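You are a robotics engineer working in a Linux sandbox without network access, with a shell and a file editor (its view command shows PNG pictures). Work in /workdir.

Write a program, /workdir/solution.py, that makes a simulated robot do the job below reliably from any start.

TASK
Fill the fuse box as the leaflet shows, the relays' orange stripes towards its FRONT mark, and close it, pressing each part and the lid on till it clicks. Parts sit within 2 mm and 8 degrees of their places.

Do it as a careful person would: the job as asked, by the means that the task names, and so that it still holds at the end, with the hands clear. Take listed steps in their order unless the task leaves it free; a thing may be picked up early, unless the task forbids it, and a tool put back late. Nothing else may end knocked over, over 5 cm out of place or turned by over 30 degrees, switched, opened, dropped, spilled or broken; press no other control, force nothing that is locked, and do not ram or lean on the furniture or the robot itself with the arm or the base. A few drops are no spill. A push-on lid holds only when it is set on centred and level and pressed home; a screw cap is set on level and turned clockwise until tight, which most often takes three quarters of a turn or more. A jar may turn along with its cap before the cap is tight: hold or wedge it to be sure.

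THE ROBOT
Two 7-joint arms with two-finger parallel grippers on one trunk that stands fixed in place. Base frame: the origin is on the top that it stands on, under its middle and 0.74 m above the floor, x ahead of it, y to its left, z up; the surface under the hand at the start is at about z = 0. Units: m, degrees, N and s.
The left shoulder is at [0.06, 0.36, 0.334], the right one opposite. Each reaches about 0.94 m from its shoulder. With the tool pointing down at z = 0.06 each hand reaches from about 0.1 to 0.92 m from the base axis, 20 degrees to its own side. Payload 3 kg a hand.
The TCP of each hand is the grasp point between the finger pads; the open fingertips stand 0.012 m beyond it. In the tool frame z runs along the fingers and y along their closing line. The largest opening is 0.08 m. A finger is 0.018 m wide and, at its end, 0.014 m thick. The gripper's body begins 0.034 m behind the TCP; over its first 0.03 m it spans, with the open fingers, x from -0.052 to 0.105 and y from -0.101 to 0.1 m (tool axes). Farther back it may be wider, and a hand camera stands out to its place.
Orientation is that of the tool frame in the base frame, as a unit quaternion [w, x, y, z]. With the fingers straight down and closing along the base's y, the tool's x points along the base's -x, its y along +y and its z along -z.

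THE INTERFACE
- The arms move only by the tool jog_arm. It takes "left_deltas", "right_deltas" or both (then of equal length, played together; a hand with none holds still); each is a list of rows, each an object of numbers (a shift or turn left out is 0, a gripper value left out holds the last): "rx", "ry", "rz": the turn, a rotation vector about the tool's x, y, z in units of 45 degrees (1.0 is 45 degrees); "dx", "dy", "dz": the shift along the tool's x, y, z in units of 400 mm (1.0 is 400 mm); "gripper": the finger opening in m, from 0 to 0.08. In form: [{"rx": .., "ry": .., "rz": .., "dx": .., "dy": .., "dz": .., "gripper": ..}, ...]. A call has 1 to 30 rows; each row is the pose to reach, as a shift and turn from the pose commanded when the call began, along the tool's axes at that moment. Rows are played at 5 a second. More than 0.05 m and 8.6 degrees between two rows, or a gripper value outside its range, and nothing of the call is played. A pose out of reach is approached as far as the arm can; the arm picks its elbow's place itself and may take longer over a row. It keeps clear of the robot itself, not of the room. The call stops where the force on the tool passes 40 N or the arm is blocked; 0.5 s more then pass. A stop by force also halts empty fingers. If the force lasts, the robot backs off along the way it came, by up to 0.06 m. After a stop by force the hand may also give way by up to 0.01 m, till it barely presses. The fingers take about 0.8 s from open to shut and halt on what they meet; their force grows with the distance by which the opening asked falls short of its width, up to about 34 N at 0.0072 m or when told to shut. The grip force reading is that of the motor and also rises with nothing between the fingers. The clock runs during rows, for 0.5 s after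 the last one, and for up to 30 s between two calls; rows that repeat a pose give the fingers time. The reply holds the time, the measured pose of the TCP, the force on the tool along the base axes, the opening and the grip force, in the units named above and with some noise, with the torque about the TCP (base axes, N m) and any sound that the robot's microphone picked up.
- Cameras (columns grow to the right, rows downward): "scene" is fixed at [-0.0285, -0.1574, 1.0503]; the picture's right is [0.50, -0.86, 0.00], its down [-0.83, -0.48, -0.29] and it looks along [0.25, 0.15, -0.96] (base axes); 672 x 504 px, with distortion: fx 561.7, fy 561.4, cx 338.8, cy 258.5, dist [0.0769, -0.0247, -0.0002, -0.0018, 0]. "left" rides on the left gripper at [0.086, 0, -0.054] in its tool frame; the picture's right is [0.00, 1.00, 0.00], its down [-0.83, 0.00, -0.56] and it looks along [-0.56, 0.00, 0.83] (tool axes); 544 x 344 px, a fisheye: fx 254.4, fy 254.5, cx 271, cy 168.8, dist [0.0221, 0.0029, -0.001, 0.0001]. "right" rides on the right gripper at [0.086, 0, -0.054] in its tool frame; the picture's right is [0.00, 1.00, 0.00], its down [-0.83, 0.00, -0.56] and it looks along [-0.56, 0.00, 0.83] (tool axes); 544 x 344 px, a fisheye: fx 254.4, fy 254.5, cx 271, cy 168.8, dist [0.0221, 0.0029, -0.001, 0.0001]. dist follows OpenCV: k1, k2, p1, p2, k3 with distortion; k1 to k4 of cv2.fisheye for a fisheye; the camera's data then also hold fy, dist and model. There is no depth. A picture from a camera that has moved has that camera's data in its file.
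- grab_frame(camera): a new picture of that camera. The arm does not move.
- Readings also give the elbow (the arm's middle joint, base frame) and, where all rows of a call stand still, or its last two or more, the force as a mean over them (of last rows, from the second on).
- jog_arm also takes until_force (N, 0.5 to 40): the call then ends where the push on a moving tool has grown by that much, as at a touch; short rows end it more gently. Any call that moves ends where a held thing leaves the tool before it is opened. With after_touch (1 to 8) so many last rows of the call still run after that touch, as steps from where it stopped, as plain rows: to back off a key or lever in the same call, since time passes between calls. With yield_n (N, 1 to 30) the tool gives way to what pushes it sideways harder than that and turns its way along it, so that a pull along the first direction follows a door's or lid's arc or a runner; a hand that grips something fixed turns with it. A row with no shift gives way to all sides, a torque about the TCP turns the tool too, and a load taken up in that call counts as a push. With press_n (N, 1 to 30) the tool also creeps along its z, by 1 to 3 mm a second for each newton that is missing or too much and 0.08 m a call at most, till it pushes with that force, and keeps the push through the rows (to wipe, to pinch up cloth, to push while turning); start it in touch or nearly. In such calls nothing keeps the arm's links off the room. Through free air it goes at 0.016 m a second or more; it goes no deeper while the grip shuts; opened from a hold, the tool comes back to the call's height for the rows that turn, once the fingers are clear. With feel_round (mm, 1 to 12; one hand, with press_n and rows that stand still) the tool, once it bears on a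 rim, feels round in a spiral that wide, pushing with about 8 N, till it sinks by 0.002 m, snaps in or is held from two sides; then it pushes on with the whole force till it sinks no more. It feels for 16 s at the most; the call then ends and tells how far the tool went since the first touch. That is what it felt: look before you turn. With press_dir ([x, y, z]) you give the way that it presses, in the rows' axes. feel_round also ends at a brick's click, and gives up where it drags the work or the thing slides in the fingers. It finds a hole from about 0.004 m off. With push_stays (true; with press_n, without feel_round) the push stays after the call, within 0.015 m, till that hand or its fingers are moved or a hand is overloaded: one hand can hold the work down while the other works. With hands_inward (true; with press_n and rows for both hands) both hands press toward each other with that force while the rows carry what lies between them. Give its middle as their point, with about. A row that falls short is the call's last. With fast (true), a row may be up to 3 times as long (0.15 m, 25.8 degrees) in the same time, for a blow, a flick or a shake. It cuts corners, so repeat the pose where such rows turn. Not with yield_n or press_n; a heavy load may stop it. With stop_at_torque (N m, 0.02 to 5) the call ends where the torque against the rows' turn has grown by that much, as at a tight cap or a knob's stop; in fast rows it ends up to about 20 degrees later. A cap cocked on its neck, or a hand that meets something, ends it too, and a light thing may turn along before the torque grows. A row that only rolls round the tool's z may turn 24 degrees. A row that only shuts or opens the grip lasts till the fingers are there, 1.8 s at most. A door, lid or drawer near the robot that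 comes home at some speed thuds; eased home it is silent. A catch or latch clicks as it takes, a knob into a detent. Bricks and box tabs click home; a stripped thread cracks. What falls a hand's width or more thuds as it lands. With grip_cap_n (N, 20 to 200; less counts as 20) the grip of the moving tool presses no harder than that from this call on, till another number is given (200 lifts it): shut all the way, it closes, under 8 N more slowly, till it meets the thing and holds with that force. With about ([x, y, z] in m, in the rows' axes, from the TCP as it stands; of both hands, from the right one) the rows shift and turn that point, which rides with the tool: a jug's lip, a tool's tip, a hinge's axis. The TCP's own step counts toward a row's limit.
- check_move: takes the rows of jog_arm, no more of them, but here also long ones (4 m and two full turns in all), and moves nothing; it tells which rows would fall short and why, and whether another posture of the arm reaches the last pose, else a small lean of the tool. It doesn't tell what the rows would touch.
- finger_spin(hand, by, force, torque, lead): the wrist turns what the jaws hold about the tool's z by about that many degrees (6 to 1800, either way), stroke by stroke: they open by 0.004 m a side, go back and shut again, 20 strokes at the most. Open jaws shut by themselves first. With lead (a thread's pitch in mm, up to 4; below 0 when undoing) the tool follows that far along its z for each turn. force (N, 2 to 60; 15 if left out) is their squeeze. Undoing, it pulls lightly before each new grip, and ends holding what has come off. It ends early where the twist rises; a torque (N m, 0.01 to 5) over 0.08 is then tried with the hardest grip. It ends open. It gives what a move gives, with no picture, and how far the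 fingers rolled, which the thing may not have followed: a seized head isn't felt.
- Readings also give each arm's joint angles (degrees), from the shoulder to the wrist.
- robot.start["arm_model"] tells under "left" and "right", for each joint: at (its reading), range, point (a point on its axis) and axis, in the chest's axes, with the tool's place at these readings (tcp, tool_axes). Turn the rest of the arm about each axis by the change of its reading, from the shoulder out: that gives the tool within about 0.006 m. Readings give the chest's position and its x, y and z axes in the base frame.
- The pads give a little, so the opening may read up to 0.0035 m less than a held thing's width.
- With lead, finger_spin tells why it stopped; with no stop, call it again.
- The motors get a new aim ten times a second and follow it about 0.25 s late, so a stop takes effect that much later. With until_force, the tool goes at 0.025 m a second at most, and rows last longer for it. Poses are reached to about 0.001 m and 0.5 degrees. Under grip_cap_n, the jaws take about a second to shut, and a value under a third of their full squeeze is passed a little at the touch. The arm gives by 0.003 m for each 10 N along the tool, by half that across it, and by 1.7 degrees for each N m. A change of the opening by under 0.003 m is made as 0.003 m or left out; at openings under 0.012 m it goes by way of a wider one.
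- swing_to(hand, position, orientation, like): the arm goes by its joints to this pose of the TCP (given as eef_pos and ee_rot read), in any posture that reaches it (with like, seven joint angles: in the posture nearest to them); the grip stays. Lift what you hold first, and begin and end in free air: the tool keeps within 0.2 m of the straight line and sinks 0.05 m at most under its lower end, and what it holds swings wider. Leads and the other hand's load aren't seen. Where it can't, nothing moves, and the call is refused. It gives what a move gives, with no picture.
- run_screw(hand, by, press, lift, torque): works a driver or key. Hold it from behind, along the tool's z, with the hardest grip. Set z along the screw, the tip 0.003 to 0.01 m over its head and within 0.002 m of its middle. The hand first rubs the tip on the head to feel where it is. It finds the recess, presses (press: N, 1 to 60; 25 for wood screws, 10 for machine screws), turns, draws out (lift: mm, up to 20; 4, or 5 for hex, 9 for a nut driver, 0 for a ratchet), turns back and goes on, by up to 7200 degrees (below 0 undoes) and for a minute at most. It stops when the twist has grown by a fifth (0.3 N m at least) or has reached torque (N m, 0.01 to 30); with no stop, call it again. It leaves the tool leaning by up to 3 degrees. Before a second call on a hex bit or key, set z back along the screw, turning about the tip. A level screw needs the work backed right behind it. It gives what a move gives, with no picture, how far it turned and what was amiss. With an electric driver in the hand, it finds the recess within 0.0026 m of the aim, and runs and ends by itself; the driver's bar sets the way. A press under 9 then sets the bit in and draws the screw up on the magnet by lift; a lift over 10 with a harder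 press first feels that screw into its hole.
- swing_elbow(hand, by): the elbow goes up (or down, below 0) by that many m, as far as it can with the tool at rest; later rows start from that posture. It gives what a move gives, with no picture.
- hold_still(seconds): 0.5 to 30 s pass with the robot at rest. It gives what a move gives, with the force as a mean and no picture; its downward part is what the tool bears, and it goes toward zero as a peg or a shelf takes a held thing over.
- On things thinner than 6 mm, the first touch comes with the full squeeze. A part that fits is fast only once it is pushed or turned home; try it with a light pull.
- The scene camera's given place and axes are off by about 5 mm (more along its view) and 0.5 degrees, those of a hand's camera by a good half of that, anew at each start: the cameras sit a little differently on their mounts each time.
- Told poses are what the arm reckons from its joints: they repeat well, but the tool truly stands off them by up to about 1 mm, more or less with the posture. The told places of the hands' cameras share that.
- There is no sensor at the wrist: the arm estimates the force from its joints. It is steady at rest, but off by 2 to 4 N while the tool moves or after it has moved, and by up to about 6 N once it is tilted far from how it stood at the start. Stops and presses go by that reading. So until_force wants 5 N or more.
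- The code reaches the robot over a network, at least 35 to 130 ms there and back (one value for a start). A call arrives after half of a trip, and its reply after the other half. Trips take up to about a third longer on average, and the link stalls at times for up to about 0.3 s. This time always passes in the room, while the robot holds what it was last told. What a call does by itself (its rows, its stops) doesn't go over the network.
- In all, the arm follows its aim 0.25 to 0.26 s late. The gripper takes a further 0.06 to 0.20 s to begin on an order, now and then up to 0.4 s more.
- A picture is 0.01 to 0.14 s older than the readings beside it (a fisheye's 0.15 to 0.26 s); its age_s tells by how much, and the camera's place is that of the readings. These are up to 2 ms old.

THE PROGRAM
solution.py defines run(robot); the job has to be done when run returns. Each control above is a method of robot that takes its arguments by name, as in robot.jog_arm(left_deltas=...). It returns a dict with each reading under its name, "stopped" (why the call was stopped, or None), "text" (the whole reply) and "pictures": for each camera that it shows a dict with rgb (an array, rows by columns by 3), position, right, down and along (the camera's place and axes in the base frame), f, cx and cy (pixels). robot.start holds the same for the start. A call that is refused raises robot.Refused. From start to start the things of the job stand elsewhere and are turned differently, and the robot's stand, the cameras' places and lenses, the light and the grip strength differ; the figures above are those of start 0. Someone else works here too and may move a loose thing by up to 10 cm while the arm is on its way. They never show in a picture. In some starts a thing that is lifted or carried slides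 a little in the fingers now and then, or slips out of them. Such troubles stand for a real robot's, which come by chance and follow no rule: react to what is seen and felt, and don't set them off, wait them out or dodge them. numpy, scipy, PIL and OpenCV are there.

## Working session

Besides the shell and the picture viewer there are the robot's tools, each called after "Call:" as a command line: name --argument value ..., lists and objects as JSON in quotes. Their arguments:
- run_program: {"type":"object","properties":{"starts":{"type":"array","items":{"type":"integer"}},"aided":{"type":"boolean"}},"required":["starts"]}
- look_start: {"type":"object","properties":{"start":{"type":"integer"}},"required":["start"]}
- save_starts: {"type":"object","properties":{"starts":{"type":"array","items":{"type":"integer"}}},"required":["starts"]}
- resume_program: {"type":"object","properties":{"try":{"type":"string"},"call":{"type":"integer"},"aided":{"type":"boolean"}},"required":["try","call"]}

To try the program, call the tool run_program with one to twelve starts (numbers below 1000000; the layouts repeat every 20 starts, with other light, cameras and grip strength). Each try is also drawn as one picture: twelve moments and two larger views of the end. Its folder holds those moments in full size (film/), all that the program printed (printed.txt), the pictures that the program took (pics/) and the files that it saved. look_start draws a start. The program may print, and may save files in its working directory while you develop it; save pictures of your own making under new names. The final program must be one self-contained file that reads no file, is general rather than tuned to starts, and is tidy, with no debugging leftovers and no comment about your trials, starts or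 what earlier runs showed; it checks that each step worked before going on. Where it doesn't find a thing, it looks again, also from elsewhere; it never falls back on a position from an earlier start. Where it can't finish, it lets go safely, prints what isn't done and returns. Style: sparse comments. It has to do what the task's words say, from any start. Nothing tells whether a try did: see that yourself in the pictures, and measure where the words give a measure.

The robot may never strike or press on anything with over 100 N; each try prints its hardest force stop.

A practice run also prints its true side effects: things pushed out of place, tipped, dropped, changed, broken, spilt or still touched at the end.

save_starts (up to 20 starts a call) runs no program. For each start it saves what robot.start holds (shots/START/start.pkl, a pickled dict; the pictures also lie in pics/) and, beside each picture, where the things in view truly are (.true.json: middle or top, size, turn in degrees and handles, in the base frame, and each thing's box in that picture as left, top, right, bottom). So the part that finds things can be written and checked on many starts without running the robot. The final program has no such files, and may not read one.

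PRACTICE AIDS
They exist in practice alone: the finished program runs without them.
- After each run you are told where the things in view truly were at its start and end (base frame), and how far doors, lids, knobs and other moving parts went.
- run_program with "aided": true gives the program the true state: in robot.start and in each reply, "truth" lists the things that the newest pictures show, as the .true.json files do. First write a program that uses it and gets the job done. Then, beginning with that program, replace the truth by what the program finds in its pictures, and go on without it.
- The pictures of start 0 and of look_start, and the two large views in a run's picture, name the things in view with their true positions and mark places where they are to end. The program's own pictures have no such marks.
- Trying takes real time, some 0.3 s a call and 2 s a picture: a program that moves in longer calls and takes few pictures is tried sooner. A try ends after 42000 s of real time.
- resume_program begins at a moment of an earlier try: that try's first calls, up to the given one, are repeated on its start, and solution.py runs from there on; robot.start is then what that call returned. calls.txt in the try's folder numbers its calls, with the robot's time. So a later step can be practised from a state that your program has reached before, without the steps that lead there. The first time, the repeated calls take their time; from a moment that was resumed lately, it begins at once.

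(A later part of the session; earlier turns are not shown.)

```bash
cd /workdir && cat src/h_job.py
```

```text
# ---------------------------------------------------------------- handling the parts

# Where a part is offered to its socket, along and across the pads.
OFFERS = ((0, 0), (1.6, 0), (-1.6, 0), (0, 1.2), (0, -1.2), (3.2, 0), (-3.2, 0))


def squared(kind, held, width):
    """A part's pose in the tool's frame once the pads have centred and aligned it."""
    across = held.R[:, np.abs(held.R[1]).argmax()]
    R = Rotation.align_vectors([Y * np.sign(across[1])], [across])[0].as_matrix() @ held.R
    middle = -Z * (kind.height if width == kind.height else kind.size[2]) / 2
    return Pose((held @ middle) * (1, 0, 1) - R @ middle, R)


def turned_to(kind, pose, R):
    """The pose with its body's middle in the same place, but in another attitude."""
    return Pose(pose @ kind.body.pose.p - R @ kind.body.pose.p, R)


def fingertips_on(point, R):
    """The tool's pose with its closed fingertips on a point: flat, or by their lower edge where it leans."""
    edge = -9 * np.sign(R[2, 0]) * (abs(R[2, 0]) > 0.1)
    return Pose(point - R @ (edge, 0, TIP), R)


class Job(Stock):
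    def __init__(self, robot):
        super().__init__(robot)
        self.load = None

    def hold(self, arm, part, pose, width):
        self.load, part.pose = (arm, part, squared(part.kind, arm.pose.inv @ pose, width)), None
        print("held", self.load[2].p, turn_of(self.load[2].R @ DOWN))

    def sight_in(self, arm, part, tool, opening):
        """Come to stand over a grasp, looking at the part from the side and from above."""
        back = max(45, CRUISE - 4 + TIP - tool.p[2])
        over, aside = tool @ Pose(-Z * back), [tool @ Pose((shift, 0, -back)) for shift in (-55, -35, 25)]
        self.travel(arm, next(compress(aside, self.strain(arm, aside, opening) < 3), over), grip=opening)
        sights = self.sights([arm.look()], part)
        if part.quality(self.where(part), sights) < -0.5:
            raise Setback(f"the {part.name} is not where it was seen")
        arm.move(over)
        arm.move(tool @ Pose(-Z * 32), 10)
        return sights + self.sights([arm.look()], part)

    def approach(self, part, plan):
        """Measure the part from over it; gives its pose and the tool's."""
        arm, pose, opening = plan.arm, self.where(part), plan.grasp.opening(plan.gap) * bool(plan.gap)
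        self.take_turn(arm)
        sights = self.sight_in(arm, part, pose @ plan.grasp.tool, opening)
        print("first %.2f" % part.quality(pose, sights[:1]))
        fine = self.measure(part, pose, sights, flat=np.abs(pose.R[2]).max() > 1 - 1e-7)
        pose = turned_to(part.kind, fine, turn(Z, turn_of(fine.R @ pose.R.T)[2]) @ pose.R)
        tool = pose @ plan.grasp.tool
        if pose.R[2, 2] > 0.95:
            pose = part.right_way_round(pose, sights)
        part.pose = self.kit.inv @ pose
        return pose, tool

    def close_on(self, arm, part, tool, width):
        for shift in (0, 1.6, -1.6):
            arm.move(tool @ Pose((shift, 0, -16)), 8)
            goal = tool @ Pose(shift * X)
            if not arm.touch(goal, 6) or arm.pose.gap(goal)[0] < 2:
                return self.squeeze(arm, part, width)
        arm.move(tool @ Pose(-Z * 30))
        raise Setback(f"the fingers met something beside the {part.name}")

    def squeeze(self, arm, part, width):
        arm.grip(0)
        if not -3.6 < arm.opening - width < 1.2:
            arm.grip(width + 8)
            raise Setback(f"the fingers did not close on the {part.name}")

    def pick(self, part, plan):
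        """Take the part up; tells whether it had to be worked loose."""
        pose, tool = self.approach(part, plan)
        self.close_on(plan.arm, part, tool, plan.grasp.width)
        self.hold(plan.arm, part, pose, plan.grasp.width)
        tool = plan.arm.aim
        stuck = plan.arm.touch(tool + 12 * Z, 8)
        if stuck:
            self.work_loose(tool, plan.grasp.width)
        return stuck

    def work_loose(self, tool, width):
        """Twist the held part to and fro under a pull too light to raise the board, taking it anew in between."""
        arm, part, held = self.load
        twists = [Pose(tool.p, turn(Z, angle) @ tool.R) for angle in (0,) * 4 + (7, 14, 7, 0, -7, -14, -7, 0) * 3]
        for _ in range(8):
            arm.press(twists, -8)
            print("twist %.1f" % arm.over(tool), arm.force)
            if arm.over(tool) > 12:
                arm.aim = Pose(arm.pose.p, tool.R)
                return
            arm.play([Pose(arm.pose.p, tool.R)] * 3, [None] + [width + 8] * 2)
            self.load, part.pose = None, self.kit.inv @ tool @ held
            arm.move(tool, 3)
            self.squeeze(arm, part, width)
            self.hold(arm, part, tool @ held, width)
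        self.let_go(tool @ held)
        raise Setback(f"the {part.name} is stuck")

    def carry(self, pose):
        """Bring the held part to a pose."""
        arm, part, held = self.load
        self.travel(arm, pose @ held.inv, part.solids(held))
        if arm.opening < 2:
            raise Slipped(f"the {part.name} slipped out of the fingers")

    def let_go(self, pose, rises=(4, 11, 18, 18)):
        arm, part, _ = self.load
        eased, opening = Pose(arm.pose.p, arm.aim.R), max(arm.opening + 7, 13)
        arm.play([eased + rise * Z for rise in (0, 0, 0, *rises)], [None] * 2 + [opening] * (1 + len(rises)))
        self.load, part.pose = None, self.kit.inv @ pose

    def lower(self, pose):
        arm, _, held = self.load
        self.carry(pose + 12 * Z)
        arm.touch(pose @ held.inv + -9 * Z)

    def set_down(self, pose):
        self.lower(pose)
        self.let_go(pose)

    def parking(self, attitude, tools):
        """A free place on the board for the held part where its hand easily takes these poses on it."""
        arm, part, _ = self.load
        if part is self.lid:
            rests = [self.kit @ LID_REST @ Pose(R=turn(Z, yaw)) for yaw in (0, 180)]
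            return min(rests, key=lambda rest: (rest @ tools[0]).gap(arm.pose)[1])
        poses, costs = zip(*self.free_poses(part, attitude, self.obstacles()))
        poses = [self.kit @ pose for pose in poses]
        costs += sum(self.strain(arm, [pose @ tool + 10 * Z for pose in poses], 40) for tool in tools)
        if np.isinf(costs).all():
            raise Setback(f"no place to put the {part.name} down")
        return poses[np.argmin(costs + np.array([(pose @ tools[0]).gap(arm.pose)[1] / 600 for pose in poses]))]

    def regrip(self):
        """Stand the held part on the board and take it anew, upright and at a known depth."""
        arm, part, held = self.load
        grasp = self.fitting_grasp(part, arm, held.inv)[1]
        pose = self.parking(Pose(), [held.inv, grasp.tool])
        self.lower(pose)
        print("regrip touch %.1f" % arm.over(pose @ held.inv))
        pose += (arm.pose @ held.p - pose.p) * (1, 1, 0)
        self.let_go(pose, rises=[0])
        arm.move(pose @ grasp.tool, 3)
        self.squeeze(arm, part, grasp.width)
        self.hold(arm, part, pose, grasp.width)
        with suppress(Setback):
            pose = self.measure(part, pose, self.sights([arm.look()], part), flat=True, least=0.1)
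            self.hold(arm, part, pose, grasp.width)
        arm.move(arm.aim + 18 * Z, 6)

    def drag(self, part, plan):
        arm, shift = plan.arm, self.kit.R @ (plan.goal.p - part.pose.p)
        _, tool = self.approach(part, plan)
        arm.move(tool + 16 * Z, 8)
        arm.touch(tool + -3 * Z)
        if arm.over(tool) < 2.5 and arm.rest_on(tool) < 2.5:
            arm.touch(arm.aim + shift, 7)
        part.pose += self.kit.R.T @ (arm.pose.p - tool.p) * (1, 1, 0)
        arm.move(arm.aim + 20 * Z)
        self.check_box()
        self.search(part)

    def hand_over(self, plan):
        giver, part, held = self.load
        taker, opening = self.other(giver), plan.taking.opening(4)
        tool = plan.meeting @ plan.grasp.tool
        self.travel(giver, tool @ Pose(-100 * Z), part.solids(held))
        self.travel(taker, plan.meeting @ plan.taking.tool @ Pose(-RUN_UP * Z), grip=opening)
        giver.move(tool)
        pose, views = giver.pose @ held, []
        for offset in ((-55, 0, -50), (0, 0, -32)):
            taker.move(pose @ plan.taking.tool @ Pose(offset))
            views.append(taker.look())
        hand = [solid.placed(giver.pose, "grey") for solid in fingers(giver.opening) + PALM]
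        sights = self.sights(views, part, hand)
        with suppress(Setback):
            fine = self.measure(part, pose, sights, least=0)
            pose = fine if pose.gap(fine)[1] > 4 else turned_to(part.kind, fine, pose.R)
        self.close_on(taker, part, pose @ plan.taking.tool, plan.taking.width)
        self.hold(taker, part, part.right_way_round(pose, sights), plan.taking.width)
        giver.grip(plan.grasp.opening(3))
        giver.move(giver.aim @ Pose(-15 * Z), 8)
        giver.move(giver.aim @ Pose(-110 * Z))
        self.take_turn(taker)

    def line_up(self):
        """Bring the held part over its socket and find the box anew from there; gives the part's goal."""
        arm, part, held = self.load
        strain, place = self.socket_option(part, arm, Grasp(held.inv + 2 * Z, arm.opening + 1))
        if strain > 4:
            raise Setback(f"the {part.name} does not go in the way it is held")
        self.carry(self.box @ place + (part.depth + 8) * Z)
        view = arm.look()
        hiding = self.obstacles() + part.solids(view.tool @ held)[:1 if part.kind is LID else None]
        box, count = self.lettering.fit(view, self.box, hiding)
        print("insert", part.name, arm.side, "labels", count, box.p - self.box.p, box.p - self.kit.p, turn_of(box.R @ self.kit.R.T))
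        if count < 4:
            raise Setback("the box is not where it was")
        self.box = levelled(box)
        self.follow_slide(view)
        return self.box @ place

    def follow_slide(self, view):
        """Allow for how far the held part is seen to have slid down between the pads."""
        arm, part, held = self.load
        pose, sights, drops = view.tool @ held, self.sights([view], part), np.arange(-2, 6, 0.25)[:, None] * Z
        rough = drops[part.rate(pose.p - drops, np.tile(pose.R, (len(drops), 1, 1)), sights).argmax()]
        slide = (pose.p - part.snap(pose + -rough, sights, (0.02, 0.02, 1, 0.02, 0.02, 0.02)).p)[2]
        print("slide %.1f" % slide)
        self.load = arm, part, held + -max(slide - 0.5, 0) * view.tool.R[2]

    def offer(self, goal):
        """Lower the held part with a light push, also a little aside; gives the tool's goal where it goes in."""
        arm, part, held = self.load
        home, heights = goal @ held.inv, []
        across = home.R[:, 1] * (1, 1, 0)
        for along_pads, across_pads in OFFERS:
            spot = home + along_pads * np.cross(Z, across) + across_pads * across
            arm.move(spot + (part.depth + 3 + 3 * bool(heights)) * Z)
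            heights.append(arm.rest_on(spot))
            print("offer", (along_pads, across_pads), "%.1f" % heights[-1])
            if heights[-1] < max(part.kind.entry + 0.4, heights[0] - 1.8):
                return spot
        arm.move(home + (part.depth + 8) * Z)

    def insert(self):
        """Set the held part into its socket, let go of it, and press it home."""
        arm, part, _ = self.load
        home = self.offer(goal := self.line_up())
        if not home and part.kind is not LID:
            self.regrip()
            home = self.offer(goal := self.line_up())
        if not home:
            raise Setback(f"the {part.name} does not find its socket")
        stuck = max(arm.over(home) - 1, 2)
        arm.press([home] * 6, 20)
        print("pressed %.1f" % arm.over(home), self.link.clicked)
        if arm.over(home) > stuck:
            arm.wiggle(home, 14, 1.6)
            arm.press([home] * 4, 21)
        self.let_go(goal + max(arm.over(home), 0) * Z)
        self.press_home(arm, part, goal, arm.aim.R)

    def press_home(self, arm, part, goal, R):
        """Press on the part with the closed fingertips till it clicks."""
        top, log = fingertips_on(goal.p, R), []
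        arm.grip(0)
        arm.move(top + arm.over(top) * Z)
        if arm.rest_on(top) < part.kind.entry + 0.3 or self.link.clicked:
            log.append("f%.1f" % arm.over(top))
            for radius, force in ((0, 28), (1.2, 28), (2, 28), (1.2, 35), (2.5, 37)):
                if radius:
                    arm.wiggle(top, 20, radius)
                arm.push(top, force)
                log.append("t%.1f%s" % (arm.over(top), "*" * self.link.clicked))
                if self.link.clicked and arm.over(top) < 0.8:
                    break
        part.pose = self.kit.inv @ goal + arm.over(top) * Z
        part.home, self.link.clicked = self.link.clicked or abs(arm.over(top)) < 0.4, False
        print("RESULT", part.name, arm.side, *log, "e%.1f" % arm.over(top), "HOME" if part.home else "FAILED")
        arm.move(top + (arm.over(top) + 14) * Z)
        if not part.home:
            raise Setback(f"the {part.name} did not click home")

    def press_again(self, part):
        """Where the part already stands in its socket, press it home; tells whether it did stand there."""
        for goal in [self.box @ place for place in part.places]:
            off = self.where(part).p - goal.p
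            if norm(off[:2]) < 2 and off[2] < part.kind.entry - 0.5 and goal.gap(self.where(part))[1] < 7:
                tops = [fingertips_on(goal.p + 18 * Z, goal.R @ grasp.tool.R)
                        for lean in LEANS for grasp in top_grasps(part.kind, part.kind.bite, lean)]
                strain = np.array([self.strain(arm, tops, 0) for arm in self.arms]) + np.linspace(0, 1, len(tops))
                arm, top = self.arms[strain.min(1).argmin()], tops[strain.min(0).argmin()]
                self.take_turn(arm)
                self.travel(arm, top, grip=0)
                self.press_home(arm, part, goal, top.R)
        return part.home

    def plan(self, part, now, later):
        plan = self.plan_aside(part, now, later) or self.plan_drag(part, now)
        if not plan:
            raise Setback(f"no way to take the {part.name}")
        return plan

    def advance(self, part, plan):
        print("PLAN", part.name, plan.action, plan.arm.side, "%.1f" % plan.cost)
        part.tried.append((plan.arm, plan.grasp))
        if plan.action == "drag":
            return self.drag(part, plan)
        loosened = self.pick(part, plan)
        if plan.action == "aside":
            return self.set_down(self.kit @ plan.goal)
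        if plan.action == "pass":
            self.hand_over(plan)
        if plan.action == "pass" or loosened:
            self.regrip()
        self.insert()

    def come_clear(self):
        """Draw back after a setback and put down what is held."""
        for arm in self.arms:
            arm.aim = arm.pose
            if arm.pose.gap(arm.home)[0] > 10:
                with suppress(Setback):
                    arm.move(arm.aim @ Pose(-30 * Z), 8)
        if self.load:
            arm, _, held = self.load
            self.take_turn(arm)
            self.set_down(self.parking(Pose(R=DOWN) @ held, [held.inv]))

    def persist(self, part, step):
        """Repeat a step for a part until it reports success, recovering from setbacks."""
        trouble = None if part.pose else "unseen"
        for _ in range(10):
            try:
                if trouble:
                    self.come_clear()
                    self.check_box()
                    self.search(part)
                    trouble = None
                if step(part):
                    return
            except Setback as setback:
                trouble = setback
                if self.load and (isinstance(setback, Slipped) or self.load[0].opening < 2):
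                    (arm, _, held), self.load = self.load, None
                    part.pose = self.kit.inv @ laid_flat(part.kind, arm.pose @ held, self.floors(part))
                print("SETBACK", setback, show=True)
        raise Setback(f"the {part.name} could not be fitted ({trouble})")

    def make_room(self, part):
        """Move a lying part that could not be taken once the box fills up."""
        filled, now = [FILLED_BOX.placed(self.box)], self.obstacles(but=part)
        later = self.obstacles(but=part, gone=self.parts[:self.parts.index(part)]) + filled
        if part.pose.R[2, 2] > 0.95 or self.plan_fitting(part, part.pose, later) or self.plan_aside(part, later, later):
            return True
        self.advance(part, self.plan(part, now, now + filled))

    def fit(self, part):
        if not part.home and not self.press_again(part):
            solids = self.obstacles(but=part)
            self.advance(part, self.plan_fitting(part, part.pose, solids) or self.plan(part, solids, solids))
        return part.home

    def withdraw(self):
        """Leave what is still held on the nearest support below, and take both hands clear."""
        if self.load:
            arm, _, held = self.load
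            arm.aim = arm.pose
            arm.touch(arm.aim + -arm.aim.p[2] * Z)
            self.let_go(arm.pose @ held)
        for arm in sorted(self.arms, key=lambda arm: arm.pose.p[2]):
            self.travel(arm, arm.home)


def run(robot):
    job = Job(robot)
    try:
        job.register()
        job.survey()
        for part in job.parts:
            job.persist(part, job.make_room)
        for part in job.parts:
            job.persist(part, job.fit)
    except Setback as setback:
        print(f"Stopped: {setback}. Not fitted:", ", ".join(part.name for part in job.parts if not part.home), show=True)
        with suppress(Setback):
            job.come_clear()
    with suppress(Setback):
        job.withdraw()
```

```bash
cd /workdir && cat src/g_find.py src/e_job.py dev/hook.py
```

```text
# ---------------------------------------------------------------- taking stock

ZONES = ((10, -215), (150, -205), (42, 200))
LID_REST = Pose((155, 0, 52))


class Stock(Planner):
    """Keeps track of where each part lies."""

    def __init__(self, robot):
        super().__init__(robot)
        self.parts = leaflet_plan()
        self.lid = self.parts[-1]

    def floors(self, part):
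        floors = [BOARD] + [Solid.standing(*holder.pose.p[:2], 10, 10, 0, floor) for _, holder, floor in HOLDERS]
        shell = self.lid.solids(self.where(self.lid))[1:] if self.lid.pose and part is not self.lid else []
        return [s.placed(self.kit) for s in floors] + [s.placed(self.box) for s in BOX] + shell

    def sights(self, views, part, more=()):
        things = self.obstacles(but=part) + [s.placed(self.box) for s in PRINT] + list(more)
        return [Sight(view, things) for view in views]

    def views_from(self, choices):
        """A picture for each list of poses, where an arm can take one of them."""
        shots, views = list(filter(None, map(self.easiest, choices))), []
        busy = max(self.arms, key=lambda arm: arm.pose.gap(arm.home)[0])
        for arm, pose in sorted(shots, key=lambda shot: shot[0] is not busy):
            with suppress(Setback):
                views.append(self.look_from(arm, pose))
        return views

    def views_around(self, spots, height=120):
        """Pictures of each spot from as many of four sides as the arms can reach."""
        shifts = ((0, 0, 0), (50, 0, 0), (50, 60, 0), (50, -60, 0), (100, 0, 0))
        return self.views_from([self.upright(x, y, height, side + yaw) @ Pose(shift)
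                                for shift in shifts for yaw in (0, 30, -30)]
                               for x, y in spots for side in (-90, 0, 90, 180))

    def check_box(self):
        """Look from above for where the box and the board are now."""
        for yaw in (0, 90, -90, 180):
            for view in self.views_from([[self.upright(20, 0, 180, yaw)]]):
                for guess in (self.box, find_box(view)):
                    box, count = fit_labels(view, guess, leeway=(8, 8, 1, 0.1, 0.1, 2))
                    print("box", count, box.p - self.box.p, box.p - self.kit.p)
                    if count > 6:
                        self.box = levelled(box)
                        return self.follow_board(view)

    def follow_board(self, view):
        sights = self.sights([view], None)
        starts = [self.box] + [self.kit] * int(self.kit.gap(self.box)[0] < 4)
        fits = [snap(FITTINGS, start, sights, (2, 2, 0.02, 0.02, 0.02, 1)) for start in starts]
        print("board", [(round(s), (self.kit.inv @ k).p) for s, k in fits])
        self.kit = levelled(max(fits, key=lambda fit: fit[0])[1])

    def survey(self):
        """Find the parts that stand in the holders, then those that lie about."""
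        self.lid.pose = LID_REST
        views = self.views_around(ZONES)
        sights, guesses = self.sights(views, None), []
        for kind, holder, floor in HOLDERS:
            pose = Pose((*holder.pose.p[:2], floor + kind.height))
            near = nearest(sights, self.kit @ pose.p)
            guesses += [(part.quality(self.kit @ pose, near), part, pose) for part in self.parts if part.kind is kind]
        for quality, part, pose in sorted(guesses, key=lambda guess: -guess[0]):
            if quality > -0.3 and not part.pose and all(other.pose is not pose for other in self.parts):
                part.pose = pose
        for part in self.parts:
            if not part.pose:
                self.find(part, views, (40, 0), (210, 380))

    def find(self, part, views, middle, reach):
        """Search the pictures for the part within a reach of a point of the kit's plan."""
        sights, floors, found = self.sights(views, part), self.floors(part), []
        for spot in likely_spots(part, sights, floors, self.kit @ (*middle, 0), reach):
            if near := nearest(sights, spot + 8 * Z):
                score, pose = resting_poses(part, near, floors, spot)[0]
                if part.quality(pose, near) > 0.25:
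                    found.append((score, part.snap(pose, near, (1, 1, 1, 2, 2, 2))))
        part.pose = self.at_rest(part, max(found, key=lambda f: f[0])[1]) if found else None
        print("find", part.name, len(views), [round(f[0]) for f in found], part.pose and (part.pose.p, part.pose.R[:, 2], part.pose.R[:, 0]))
        return bool(found)

    def at_rest(self, part, pose):
        """A measured pose in the kit's frame; what lies nearly flat lies quite flat."""
        flat = laid_flat(part.kind, pose, self.floors(part))
        off, skew = pose.gap(flat)
        return self.kit.inv @ (flat if off < 2.5 and skew < 6 else pose)

    def search(self, part):
        """Look for a part round where it was last, then all over the table."""
        if part.pose:
            last = (part.pose @ part.kind.body.pose.p)[:2]
            views = self.views_around([last])
            with suppress(Setback):
                pose = self.measure(part, self.kit @ part.pose, self.sights(views, part), least=0.45)
                part.pose = self.at_rest(part, pose)
                return
            if self.find(part, views, last, (110, 110)):
                return
        wide = self.views_around([(60, -190), (60, 190), (20, 0)], 230)
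        for spot in likely_spots(part, self.sights(wide, part), self.floors(part), self.kit @ (40, 0, 0), (300, 480)):
            spot = (self.kit.inv @ spot)[:2]
            if self.find(part, self.views_around([spot]), spot, (50, 50)):
                return
        raise Setback(f"the {part.name} is nowhere to be seen")

    def measure(self, part, pose, sights, flat=False, least=0.2):
        """The part's exact pose from close pictures, given one that is nearly right; flat, it keeps its height."""
        if not sights:
            raise Setback(f"no picture shows the {part.name}")
        middle, free = part.kind.body.pose.p, np.where(flat, (1, 1, 0.02, 0.02, 0.02, 1), 1)
        rough = part.fit(pose, sights, ROOM[:1], free * (1.5, 1.5, 0.7, 1, 1, 3), 2)[1]
        near = rough if pose.gap(rough)[1] > 6 else pose + (rough @ middle - pose @ middle)
        fine = part.snap(near, sights, (free.reshape(2, 3) @ pose.R ** 2).ravel() * (1, 1, 1, 2, 2, 2))
        quality = part.quality(fine, sights)
        print("measure", part.name, "flat" * int(flat), "q%.2f" % quality, "rough", (rough.p - pose.p).round(1), turn_of(rough.R @ pose.R.T).round(1), "fine", (fine.p - pose.p).round(1), turn_of(fine.R @ pose.R.T).round(1))
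        off, skew = pose.gap(fine)
        if quality < least or off > 6 or skew > (12 if flat else 25):
            raise Setback(f"the {part.name} is not where it was seen")
        return fine


# ---------------------------------------------------------------- moving about

CRUISE = 76
ROBOT = [Solid.standing(45, 0, 100, 100, 0, 900)] + [
    solid for y in (-360, 360)
    for solid in (Post.standing(60, y, 202, 202, 0, 420), Solid.standing(55, y, 160, 240, 220, 420))]


@cache
def hand_points(opening):
    return np.concatenate([s.skin(3) for s in fingers(opening)] + [s.skin(14) for s in PALM])


class Bench:
    """Both arms at the kit: calibration, and travel that keeps clear of what stands there."""

    def __init__(self, robot):
        self.link = Link(robot)
        self.arms = [Arm(self.link, side) for side in ("right", "left")]
        self.kit = self.box = None
        self.room, self.parts, self.lettering = [], [], Lettering()

    def other(self, arm):
        return self.arms[arm is self.arms[0]]

    def where(self, part):
        return self.box @ part.place if part.home else self.kit @ part.pose

    def obstacles(self, but=None, gone=()):
        if not self.kit:
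            return ROBOT
        solids = [s.placed(self.kit) for s in [BOARD] + FITTINGS]
        solids += [s.placed(self.box) for s in BOX] + self.room + ROBOT
        parts = [part for part in self.parts if part.pose and part not in (but, *gone)]
        return sum([part.solids(self.where(part)) for part in parts], solids)

    def off_walls(self, points, radius=85):
        return np.all([wall.distance(points) > radius for wall in self.room], 0)

    def ease(self, arm, poses):
        """Joint angles and strain for each pose; the strain is inf where the arm can't take it."""
        q, strain = arm.chain.solve(poses)
        p, R, joints, _ = arm.chain.forward(q)
        shoulder = arm.chain.points[0]
        # An elbow that leans back may drift outwards.
        drifted = shoulder + np.outer(np.sin(np.maximum(-q[:, 1], 0)), 320 * Y * np.sign(shoulder[1]))
        clear = (self.off_walls(joints[:, 2], 100) & self.off_walls(drifted, 70)
                 & self.off_walls(joints[:, 5]) & self.off_walls(p + WRIST * R[:, :, 2]))
        return q, np.where(clear, strain, np.inf)

    def toil(self, arm, poses):
        """The strain of working at each pose, and more where the arm can't stand straight over it."""
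        over = [pose + max(110 - pose.p[2], 0) * Z for pose in poses]
        low, high = self.ease(arm, poses + over)[1].reshape(2, -1)
        return low + 2 * np.isinf(high)

    def upright(self, x, y, z, yaw):
        return self.kit @ Pose((x, y, z), turn(Z, yaw) @ DOWN)

    def travel(self, arm, goal, load=(), grip=None):
        """Go up, across and down, turning the way round that the joints allow."""
        hand = hand_points(round(max(arm.opening, grip or 0)))
        points = np.concatenate([hand] + [solid.skin(4) for solid in load])
        solids, shares = self.obstacles(), np.linspace(0, 1, 15)[:, None]

        def raised(pose, floor=CRUISE):
            return pose + max(0, floor - (pose @ points)[:, 2].min()) * Z

        def free_path(start, end):
            arc, R = arm.chain.forward(arm.joints + shares * (arm.chain.solve([end])[0] - arm.joints))[:2]
            line = start.p + shares * (end.p - start.p)
            # On a long straight way the hand passes near its shoulder, and the elbow leans far back.
            ways = (arc, line) if start.gap(end)[0] > 280 else (line, arc)
            for places, floor in product(ways, (CRUISE - 10, CRUISE + 50)):
                path = [raised(Pose(*spot), floor) for spot in zip(places, R)][1:-1]
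                if (np.isfinite(self.ease(arm, path)[1][2:-2]).all()
                        and all(clearance(solids, pose @ points) > 4 for pose in path) and arm.reaches(path + [end])):
                    return path

        if clearance(solids, goal @ hand) < -1:
            raise Setback(f"no room for the {arm.side} hand")
        if raised(arm.aim).gap(arm.aim)[0] > 1:
            arm.move(raised(arm.aim))
        arm.raise_elbow()
        end = raised(goal)
        path = free_path(arm.aim, end)
        if not path and (goal is arm.home or arm.aim.gap(arm.home)[0] < 10):
            raise Setback(f"no free way for the {arm.side} hand")
        if not path:
            self.travel(arm, arm.home, load)
            return self.travel(arm, goal, load, grip)
        # On the way home the elbow comes to lean back, and must not do so sideways.
        while goal is arm.home and arm.aim.gap(end)[0] > 280 and len(path) > 5:
            arm.move(path[4], via=path[:4])
            arm.raise_elbow(slack=25)
            path = path[5:]
        arm.move(end, grip=grip, via=path)
        if end.gap(goal)[0] > 1:
            arm.move(goal, 22)

    def take_turn(self, arm):
        idle = self.other(arm)
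        if idle.pose.gap(idle.home)[0] > 10:
            self.travel(idle, idle.home)

    def look_from(self, arm, pose, grip=80):
        self.take_turn(arm)
        self.travel(arm, pose, grip=grip)
        return arm.look()

    def strain(self, arm, poses, opening=80):
        """How awkward each pose is for this arm; inf where it is out of reach or blocked."""
        solids, points = self.obstacles(), hand_points(opening)
        return np.array([s if np.isfinite(s) and clearance(solids, pose @ points) > 6 else np.inf
                         for s, pose in zip(self.ease(arm, poses)[1], poses)])

    def easiest(self, poses):
        """The first of the poses that an arm takes with ease, and that arm; None where there is none."""
        strain = np.array([self.strain(arm, poses) for arm in self.arms]).T
        return next(((self.arms[s.argmin()], pose) for s, pose in zip(strain, poses) if s.min() < 1), None)

    def register(self):
        """Find the box, then calibrate each hand's height and camera on it."""
        for arm in self.arms:
            arm.raise_elbow()
            arm.move(arm.home, via=[arm.aim + (400 - arm.aim.p[2]) * Z])
        scout = self.arms[0]
        for x, y in ((360, 0), (400, -140), (400, 140), (470, 0)):
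            view = self.look_from(scout, Pose((x, y, 260), turn(Y, 25) @ DOWN))
            kit, count = fit_labels(view, find_box(view))
            if count >= 8:
                break
        else:
            raise Setback("the fuse box is not in sight")
        self.kit = self.box = levelled(kit)
        self.room = [s.placed(self.kit) for s in ROOM]
        for arm in self.arms:
            arm.home += min(0, self.kit.p[0] + 290 - arm.home.p[0]) * X
        for arm in self.arms:
            self.calibrate(arm, first=arm is scout)

    def calibrate(self, arm, first):
        away = -np.sign(arm.home.p[1])
        self.take_turn(arm)
        spots = [self.upright(0, y * away, BOX_TOP + TIP, yaw * away) for y in (21, 65) for yaw in (0, 45, 90)]
        spot = spots[np.argmin(self.strain(arm, [spot + 14 * Z for spot in spots], 0).round(1))]
        self.travel(arm, spot + 14 * Z, grip=0)
        if not arm.touch(spot + -10 * Z) or arm.pose.gap(spot)[0] > 9:
            raise Setback("the box's top is not where it was seen")
        arm.shift_bias((spot.p - arm.pose.p) * Z)
        views = []
        for yaw, z in ((0, 135), (45, 165), (90, 145), (165, 135), (-70, 150)):
            poses = [self.upright(x, y * away, z, yaw * away) for x in (0, 25) for y in (0, 40, -40)]
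            strain = self.strain(arm, poses).round(1)
            if strain.min() < 1.5:
                views.append(self.look_from(arm, poses[strain.argmin()]))
        kit, arm.mount = fit_mount(views, self.kit, CAMERA)
        if first:
            self.kit = self.box = kit
        for view in views:
            view.set_pose(view.tool, arm.mount)
            self.lettering.learn(view, kit)
        arm.shift_bias(self.kit.p - kit.p)


import pickle, time, traceback, builtins
_LOGF = []
def print(*a, show=False, **k):
    if not _LOGF: _LOGF.append(open('log.txt', 'w'))
    builtins.print(*a, file=_LOGF[0], flush=True)
    if show: builtins.print(*a)
np.set_printoptions(precision=2, suppress=True, linewidth=200)
LOG = dict(views=[], notes=[])
_call, _look = Link.call, Arm.look
TRUTH = {}
NCALL = [0]
def call(self, name, **kw):
    try:
        r = _call(self, name, **kw)
    except Setback as e:
        NCALL[0] += 1; print('  REFUSED', e); raise
    NCALL[0] += 1
    if name == 'grab_frame': TRUTH['last'] = r.get('truth')
    elif name == 'check_move':
        if 'short' in r['text']: print('  check', r['text'][:130])
    else:
        hs = [h for h in ('left', 'right') if h + '_deltas' in kw or kw.get('hand') == h]
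        for h in hs:
            P = told_pose(r, h)
            heard = [l for l in r['text'].split('\n') if l.startswith('heard')]
            print('  %d %.0fs %s %s%s p%s r%s F%s w%.1f J%s %s %s' % (NCALL[0], r['time_s'], h[0], name[:3], len(kw.get(h + '_deltas', ())), P.p.round(1), turn_of(P.R @ DOWN.T).round(1),
                  np.round(r[h + '_wrist_force']).astype(int), r[h + '_gripper_width'] * 1e3, np.round(r[h + '_joint angles']).astype(int), (r['stopped'] or '')[:110], heard or ''))
    return r
def look(self):
    v = _look(self)
    v.index = len(LOG['views'])
    LOG['views'].append(dict(side=self.side, tool=(v.tool.p, v.tool.R), bias=self.bias.copy(), mount=(self.mount.p, self.mount.R), opening=v.opening, truth=TRUTH['last'], call=NCALL[0]))
    print('  %d view %d' % (NCALL[0], v.index))
    return v
Link.call, Arm.look = call, look
_register = Bench.register
def register(self):
    LOG['job'] = None
    _register(self)
    LOG['kit'] = (self.kit.p, self.kit.R)
    LOG['arms'] = {a.side: (a.bias, a.mount.p, a.mount.R) for a in self.arms}
    LOG['first'] = len(LOG['views'])
    print('kit', self.kit.p, turn_of(self.kit.R), [(a.bias, a.mount.p, turn_of((CAMERA.inv @ a.mount).R)) for a in self.arms])
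Bench.register = register
def _pk(P): return P and (P.p, P.R)
def checkpoint(job, tag):
    LOG.setdefault('states', []).append(dict(tag=tag, call=NCALL[0], kit=_pk(job.kit), box=_pk(job.box), clicked=job.link.clicked, room=_pk(job.room[0].pose @ ROOM[0].pose.inv), start=START[0],
        parts=[(_pk(p.pose), p.home) for p in job.parts], arms=[(a.bias.copy(), _pk(a.mount), _pk(a.aim)) for a in job.arms],
        load=job.load and (job.arms.index(job.load[0]), job.parts.index(job.load[1]), _pk(job.load[2]))))
    LOG['looks'] = job.lettering.looks
    print('CHECK', len(LOG['states']) - 1, tag, 'call', NCALL[0])
    pickle.dump(LOG, open('log.pkl', 'wb'))
START = [None]
_init = Job.__init__
JOB = []
def init(self, robot):
    JOB.append(self)
    S = globals().get('STATE')
    if not S:
        START[0] = {k: v for k, v in robot.start.items() if k not in ('pictures', 'truth')}
        return _init(self, robot)
    class R: start = S['start']
    START[0] = S['start']; NCALL[0] = S['call']
    _init(self, R); self.link.robot = robot
    self.link.reading = robot.start if 'left_eef_pos' in robot.start else robot.hold_still(seconds=0.5)
    self.kit = Pose(*S['kit']); self.room = [s.placed(Pose(*S['room'])) for s in ROOM]
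    self.box = Pose(*S['box']); self.lettering.looks = S['looks'].astype(np.float32); self.link.clicked = S['clicked']
    for p, (P, h) in zip(self.parts, S['parts']): p.pose, p.home = P and Pose(*P), h
    for a, (b, m, aim) in zip(self.arms, S['arms']): a.bias, a.mount, a.aim = b, Pose(*m), Pose(*aim)
    if S['load']: self.load = (self.arms[S['load'][0]], self.parts[S['load'][1]], Pose(*S['load'][2]))
    LOG['kit'] = S['kit']; LOG['first'] = 0
    for a in self.arms: a.home += min(0, S['room'][0][0] + 290 - a.home.p[0]) * X
    self.register = lambda: None
    if S['tag'] != 'survey': self.survey = lambda: None
Job.__init__ = init
def _wrap(name):
    f = getattr(Job, name)
    def g(self, *a, **k):
        checkpoint(self, ' '.join([name] + [x.name for x in a if isinstance(x, Part)]))
        return f(self, *a, **k)
    setattr(Job, name, g)
for _n in ('survey', 'advance', 'hand_over', 'regrip', 'insert', 'search'): _wrap(_n)
_run = run
def run(robot):
    t = time.time(); c = time.process_time()
    try:
        _run(robot)
        j = JOB[0]
        if 'truth' in robot.start and j.lid.home:
            for yaw in (90, 60):
                if j.views_from([[j.upright(0, 180, 130, yaw)]]):
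                    print('LID', [(e['centre'], e['tilt'], e.get('foot_top_z')) for e in TRUTH['last'] if 'lid' in e['name']], j.box.p, show=True)
                    break
    except Exception:
        print(''.join(l for l in traceback.format_exc().splitlines(True) if '~~' not in l and '^^' not in l)[-420:], show=True)
    finally:
        pickle.dump(LOG, open('log.pkl', 'wb')); print('real %.0f cpu %.0f views %d' % (time.time() - t, time.process_time() - c, len(LOG['views'])), show=True)
```

Call:
run_program --starts '[358,370,327]' --aided true

```text
start 358: the program ran to its end; ended at 2048 s after 1103 calls; force stops 2, the hardest at 46 N; side effects: none; picture: runs/033_start358/film.png
truly, at the start (base frame, m): black cube relay middle [0.347, 0.325, 0.031], turned -90.0 degrees; grey cube relay middle [0.417, 0.325, 0.031], turned -90.0 degrees; black cube relay middle [0.277, 0.325, 0.031], turned -90.0 degrees; blue micro relay middle [0.417, 0.258, 0.031], turned -90.0 degrees; white micro relay middle [0.277, 0.258, 0.031], turned -90.0 degrees; blue micro relay middle [0.347, 0.258, 0.031], turned -90.0 degrees; green cartridge fuse middle [0.482, -0.092, 0.023], turned -90.0 degrees; pink cartridge fuse middle [0.432, -0.07, 0.023], turned -90.0 degrees; yellow cartridge fuse middle [0.482, -0.138, 0.023], turned -90.0 degrees; blue cartridge fuse middle [0.432, -0.16, 0.023], turned -90.0 degrees; red cartridge fuse middle [0.432, -0.115, 0.023], turned -90.0 degrees; red blade fuse middle [0.352, -0.098, 0.023], turned -90.0 degrees; blue blade fuse middle [0.277, -0.134, 0.023], turned -90.0 degrees; orange blade fuse middle [0.368, -0.197, 0.009], turned -150.0 degrees; yellow blade fuse middle [0.291, -0.042, 0.015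], turned -80.0 degrees; red blade fuse middle [0.277, -0.17, 0.023], turned -90.0 degrees
truly, at the end (base frame, m): black cube relay middle [0.348, 0.088, 0.045], turned -89.0 degrees; grey cube relay middle [0.348, 0.132, 0.045], turned -90.0 degrees; black cube relay middle [0.348, 0.176, 0.045], turned -90.0 degrees; blue micro relay middle [0.348, -0.004, 0.045], turned -89.0 degrees; white micro relay middle [0.348, 0.024, 0.045], turned -90.0 degrees; blue micro relay middle [0.348, 0.052, 0.045], turned -90.0 degrees; green cartridge fuse middle [0.307, 0.176, 0.052], turned -89.0 degrees; pink cartridge fuse middle [0.307, 0.133, 0.052], turned -90.0 degrees; yellow cartridge fuse middle [0.307, 0.09, 0.052], turned -90.0 degrees; blue cartridge fuse middle [0.307, 0.047, 0.052], turned -89.0 degrees; red cartridge fuse middle [0.307, 0.004, 0.052], turned -90.0 degrees; red blade fuse middle [0.269, 0.184, 0.049], turned -90.0 degrees; blue blade fuse middle [0.269, -0.005, 0.049], turned -90.0 degrees; orange blade fuse middle [0.269, 0.13, 0.049], turned -90.0 degrees; yellow blade fuse middle [0.269, 0.103, 0.049], turned -90.0 degrees; red blade fuse middle [0.269, 0.076, 0.049], turned -90.0 degrees
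SETBACK the right hand was stopped on its way
SETBACK no free way for the right hand
SETBACK no free way for the right hand
SETBACK no free way for the right hand
SETBACK no free way for the right hand
SETBACK no free way for the right hand
SETBACK no free way for the right hand
SETBACK the right hand was stopped on its way
LID [] [306.46  89.58  -0.  ]
real 2021 cpu 221 views 150

start 370: the program ran to its end; ended at 1638 s after 866 calls; force stops 0; side effects: none; picture: runs/033_start370/film.png
truly, at the start (base frame, m): black cube relay middle [0.347, 0.325, 0.031], turned -90.0 degrees; grey cube relay middle [0.417, 0.325, 0.031], turned -90.0 degrees; black cube relay middle [0.277, 0.325, 0.031], turned -90.0 degrees; blue micro relay middle [0.417, 0.258, 0.031], turned -90.0 degrees; white micro relay middle [0.277, 0.258, 0.031], turned -90.0 degrees; blue micro relay middle [0.347, 0.258, 0.031], turned -90.0 degrees; green cartridge fuse middle [0.482, -0.092, 0.023], turned -90.0 degrees; pink cartridge fuse middle [0.414, -0.052, 0.018], turned -69.0 degrees; yellow cartridge fuse middle [0.482, -0.138, 0.023], turned -90.0 degrees; blue cartridge fuse middle [0.432, -0.16, 0.023], turned -90.0 degrees; red cartridge fuse middle [0.432, -0.115, 0.023], turned -90.0 degrees; red blade fuse middle [0.352, -0.098, 0.023], turned -90.0 degrees; blue blade fuse middle [0.277, -0.134, 0.023], turned -90.0 degrees; orange blade fuse middle [0.352, -0.17, 0.023], turned -90.0 degrees; yellow blade fuse middle [0.277, -0.062, 0.023], turned -90.0 degrees; red blade fuse middle [0.277, -0.17, 0.023], turned -90.0 degrees
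truly, at the end (base frame, m): black cube relay middle [0.347, 0.177, 0.045], turned -90.0 degrees; grey cube relay middle [0.417, 0.325, 0.031], turned -90.0 degrees; black cube relay middle [0.277, 0.325, 0.031], turned -90.0 degrees; blue micro relay middle [0.417, 0.258, 0.031], turned -90.0 degrees; white micro relay middle [0.277, 0.258, 0.031], turned -90.0 degrees; blue micro relay middle [0.347, 0.258, 0.031], turned -90.0 degrees; green cartridge fuse middle [0.482, -0.092, 0.023], turned -90.0 degrees; pink cartridge fuse middle [0.414, -0.052, 0.018], turned -69.0 degrees; yellow cartridge fuse middle [0.482, -0.138, 0.023], turned -90.0 degrees; blue cartridge fuse middle [0.432, -0.16, 0.023], turned -90.0 degrees; red cartridge fuse middle [0.432, -0.115, 0.023], turned -90.0 degrees; red blade fuse middle [0.352, -0.098, 0.023], turned -90.0 degrees; blue blade fuse middle [0.277, -0.134, 0.023], turned -90.0 degrees; orange blade fuse middle [0.352, -0.17, 0.023], turned -90.0 degrees; yellow blade fuse middle [0.277, -0.062, 0.023], turned -90.0 degrees; red blade fuse middle [0.277, -0.17, 0.023], turned -90.0 degrees
SETBACK the grey cube relay is not where it was seen
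SETBACK the grey cube relay is not where it was seen
SETBACK the grey cube relay is not where it was seen
SETBACK the grey cube relay is not where it was seen
SETBACK the grey cube relay is nowhere to be seen
SETBACK no way to take the grey cube relay
SETBACK no way to take the grey cube relay
SETBACK the grey cube relay is not where it was seen
SETBACK the grey cube relay is nowhere to be seen
SETBACK no way to take the grey cube relay
Stopped: the grey cube relay could not be fitted (no way to take the grey cube relay). Not fitted: grey cube relay, black cube relay, blue micro relay, white micro relay, blue micro relay, green cartridge fuse, pink cartridge fuse, yellow cartridge fuse, blue cartridge fuse, red cartridge fuse, red blade fuse, blue blade fuse, orange blade fuse, yellow blade fuse, red blade fuse, green blade fuse, brown blade fuse, blue blade fuse, black lid
real 1283 cpu 360 views 209

start 327: the program ran to its end; ended at 1339 s after 745 calls; force stops 2, the hardest at 41 N; side effects: none; picture: runs/033_start327/film.png
truly, at the start (base frame, m): black cube relay middle [0.347, 0.275, 0.031], turned -90.0 degrees; grey cube relay middle [0.417, 0.275, 0.031], turned -90.0 degrees; black cube relay middle [0.277, 0.275, 0.031], turned -90.0 degrees; blue micro relay middle [0.417, 0.208, 0.031], turned -90.0 degrees; white micro relay middle [0.277, 0.208, 0.031], turned -90.0 degrees; blue micro relay middle [0.347, 0.208, 0.031], turned -90.0 degrees; green cartridge fuse middle [0.464, -0.123, 0.018], turned -72.0 degrees; pink cartridge fuse middle [0.412, -0.108, 0.018], turned -33.0 degrees; yellow cartridge fuse middle [0.482, -0.188, 0.023], turned -90.0 degrees; blue cartridge fuse middle [0.432, -0.21, 0.023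], turned -90.0 degrees; red cartridge fuse middle [0.432, -0.165, 0.023], turned -90.0 degrees; red blade fuse middle [0.352, -0.148, 0.023], turned -90.0 degrees; blue blade fuse middle [0.277, -0.184, 0.023], turned -90.0 degrees; orange blade fuse middle [0.352, -0.22, 0.023], turned -90.0 degrees; yellow blade fuse middle [0.277, -0.112, 0.023], turned -90.0 degrees; red blade fuse middle [0.277, -0.22, 0.023], turned -90.0 degrees
truly, at the end (base frame, m): black cube relay middle [0.348, 0.125, 0.045], turned -90.0 degrees; grey cube relay middle [0.348, 0.081, 0.045], turned -90.0 degrees; black cube relay middle [0.348, 0.037, 0.045], turned -90.0 degrees; blue micro relay middle [0.348, -0.055, 0.045], turned -90.0 degrees; white micro relay middle [0.348, -0.027, 0.045], turned -90.0 degrees; blue micro relay middle [0.348, 0.001, 0.045], turned -90.0 degrees; green cartridge fuse middle [0.307, 0.126, 0.052], turned 90.0 degrees; pink cartridge fuse middle [0.307, 0.083, 0.052], turned 90.0 degrees; yellow cartridge fuse middle [0.307, 0.039, 0.052], turned -90.0 degrees; blue cartridge fuse middle [0.307, -0.004, 0.052], turned -90.0 degrees; red cartridge fuse middle [0.307, -0.047, 0.052], turned -90.0 degrees; red blade fuse middle [0.27, 0.134, 0.049], turned -90.0 degrees; blue blade fuse middle [0.27, -0.055, 0.049], turned -90.0 degrees; orange blade fuse middle [0.269, 0.08, 0.049], turned -90.0 degrees; yellow blade fuse middle [0.27, 0.053, 0.049], turned -90.0 degrees; red blade fuse middle [0.269, 0.026, 0.049], turned -90.0 degrees
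LID [] [306.76  39.3    0.  ]
real 1549 cpu 117 views 90
```

```bash
cd /workdir && grep -n -E "CHECK|SETBACK|first|measure|find " runs/033_start370/log.txt | head -70
```

```text
37:CHECK 0 survey call 48
69:find pink cartridge fuse 12 [3178] (array([  98.37, -145.77,   18.  ]), array([-0.93, -0.36,  0.  ]), array([-0.,  0., -1.]))
70:CHECK 1 advance black cube relay call 92
77:first 0.58
78:measure black cube relay flat q0.59 rough [-0.2 -0.5 -0. ] [ 0.  -0.  -2.4] fine [-1.  -0.1 -0. ] [0.  0.  0.6]
85:CHECK 2 insert call 102
105:CHECK 3 advance grey cube relay call 117
112:first -0.04
113:measure grey cube relay flat q0.09 rough [-0.8 -0.3 -0. ] [-0.   0.   0.8] fine [-0.8  1.  -0. ] [-0.   0.  -0.1]
114:SETBACK the grey cube relay is not where it was seen
120:CHECK 4 search grey cube relay call 127
133:measure grey cube relay  q0.31 rough [-0.3 -0.1 -1.2] [ 0.3  1.2 -1. ] fine [-0.2  0.7 -0.5] [-1.6  1.2 -0. ]
134:find grey cube relay 4 [438] (array([223.32, 156.02,  42.38]), array([ 0.26,  0.95, -0.15]), array([-0.2 , -0.1 , -0.98]))
135:CHECK 5 advance grey cube relay call 144
142:first -0.24
143:measure grey cube relay  q-0.25 rough [ 1.2  2.3 -0.7] [-0.8  0.2  3.4] fine [ 1.4  2.1 -0.5] [ 0.7 -1.8 -0.4]
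144:SETBACK the grey cube relay is not where it was seen
153:CHECK 6 search grey cube relay call 158
164:measure grey cube relay  q-0.39 rough [2.7 0.5 1.5] [ 1.3 -0.7  6.2] fine [ 3.2 -0.7  2.1] [ 1.3 -2.4  8. ]
165:find grey cube relay 3 [] None
203:find grey cube relay 2 [759, 867] (array([246.67, 156.04,  35.59]), array([ 0.99, -0.01,  0.13]), array([ 0.13, -0.16, -0.98]))
204:CHECK 7 advance grey cube relay call 226
211:SETBACK the grey cube relay is not where it was seen
217:CHECK 8 search grey cube relay call 237
227:measure grey cube relay  q0.07 rough [-2.4 -0.3 -2.2] [-3.   1.4 11.1] fine [-1.3 -1.  -2.5] [-2.9  3.6 13.2]
228:find grey cube relay 3 [] None
263:  300 563s r jog10 p[ 534.3 -307.1  401.3] r[ 0.9 -0.1  7.7] F[ 2  1 -1] w80.0 J[ 44 -18 -34 124 -10  71   7] stopped in row 8 (right hand): the arm was blocked; the commanded pose is now the measured one 
266:find grey cube relay 1 [819, 658, 555] (array([245.61, 124.78,  47.62]), array([0.93, 0.33, 0.14]), array([-0.1 , -0.13,  0.99]))
267:CHECK 9 advance grey cube relay call 303
272:SETBACK the grey cube relay is not where it was seen
278:CHECK 10 search grey cube relay call 311
288:measure grey cube relay  q-0.48 rough [ 1.8 -0.5 -0.6] [-1.3  0.1 -2.6] fine [ 2.4 -0.6  0.5] [ 1.1 -0.7 -0.4]
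289:find grey cube relay 3 [] None
327:find grey cube relay 3 [] None
336:find grey cube relay 3 [] None
353:find grey cube relay 4 [] None
365:find grey cube relay 4 [] None
366:SETBACK the grey cube relay is nowhere to be seen
372:CHECK 11 search grey cube relay call 432
410:find grey cube relay 3 [] None
420:find grey cube relay 3 [1129, 971] (array([226.1 , 171.17,  19.4 ]), array([-0.95, -0.26,  0.16]), array([0.11, 0.2 , 0.97]))
421:SETBACK no way to take the grey cube relay
429:CHECK 12 search grey cube relay call 506
439:measure grey cube relay  q0.34 rough [-2.1 -1.4 -0.8] [ 0.6 -0.8 -5.4] fine [-0.7 -4.3  0. ] [-0.9  0.7 -1. ]
440:find grey cube relay 3 [] None
477:find grey cube relay 3 [] None
486:find grey cube relay 3 [] None
503:find grey cube relay 4 [1165] (array([232.46, 173.77,  19.97]), array([-0.9 , -0.37,  0.21]), array([0.18, 0.11, 0.98]))
504:SETBACK no way to take the grey cube relay
512:CHECK 13 search grey cube relay call 613
522:measure grey cube relay  q0.22 rough [-8.2  0.2 -2.1] [ 1.1 -0.4 -3.4] fine [-7.7 -0.6 -1.9] [ 1.4  1.4 -0.3]
523:find grey cube relay 3 [] None
556:  674 1271s r jog10 p[ 534.2 -313.5  405.6] r[1.  0.1 6.3] F[ 1  0 -1] w79.8 J[ 42 -18 -33 124  -9  72   7] stopped in row 8 (right hand): the arm was blocked; the commanded pose is now the measured one 
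559:find grey cube relay 1 [776, 921, 732, 472] (array([244.93, 116.19,  52.66]), array([0.94, 0.34, 0.1 ]), array([-0.07, -0.09,  0.99]))
560:CHECK 14 advance grey cube relay call 677
565:SETBACK the grey cube relay is not where it was seen
571:CHECK 15 search grey cube relay call 685
582:measure grey cube relay  q-0.55 rough [ 0.5  2.9 -1.9] [-2.7 -0.7 -3.5] fine [-0.4  3.8 -1.9] [-0.4  0.8 -1.5]
583:find grey cube relay 3 [] None
620:find grey cube relay 3 [] None
629:find grey cube relay 3 [] None
647:find grey cube relay 4 [] None
648:SETBACK the grey cube relay is nowhere to be seen
656:CHECK 16 search grey cube relay call 794
693:find grey cube relay 3 [] None
703:find grey cube relay 3 [1020, 980] (array([226.43, 171.77,  18.08]), array([-0.95, -0.29,  0.14]), array([0.08, 0.18, 0.98]))
704:SETBACK no way to take the grey cube relay
```

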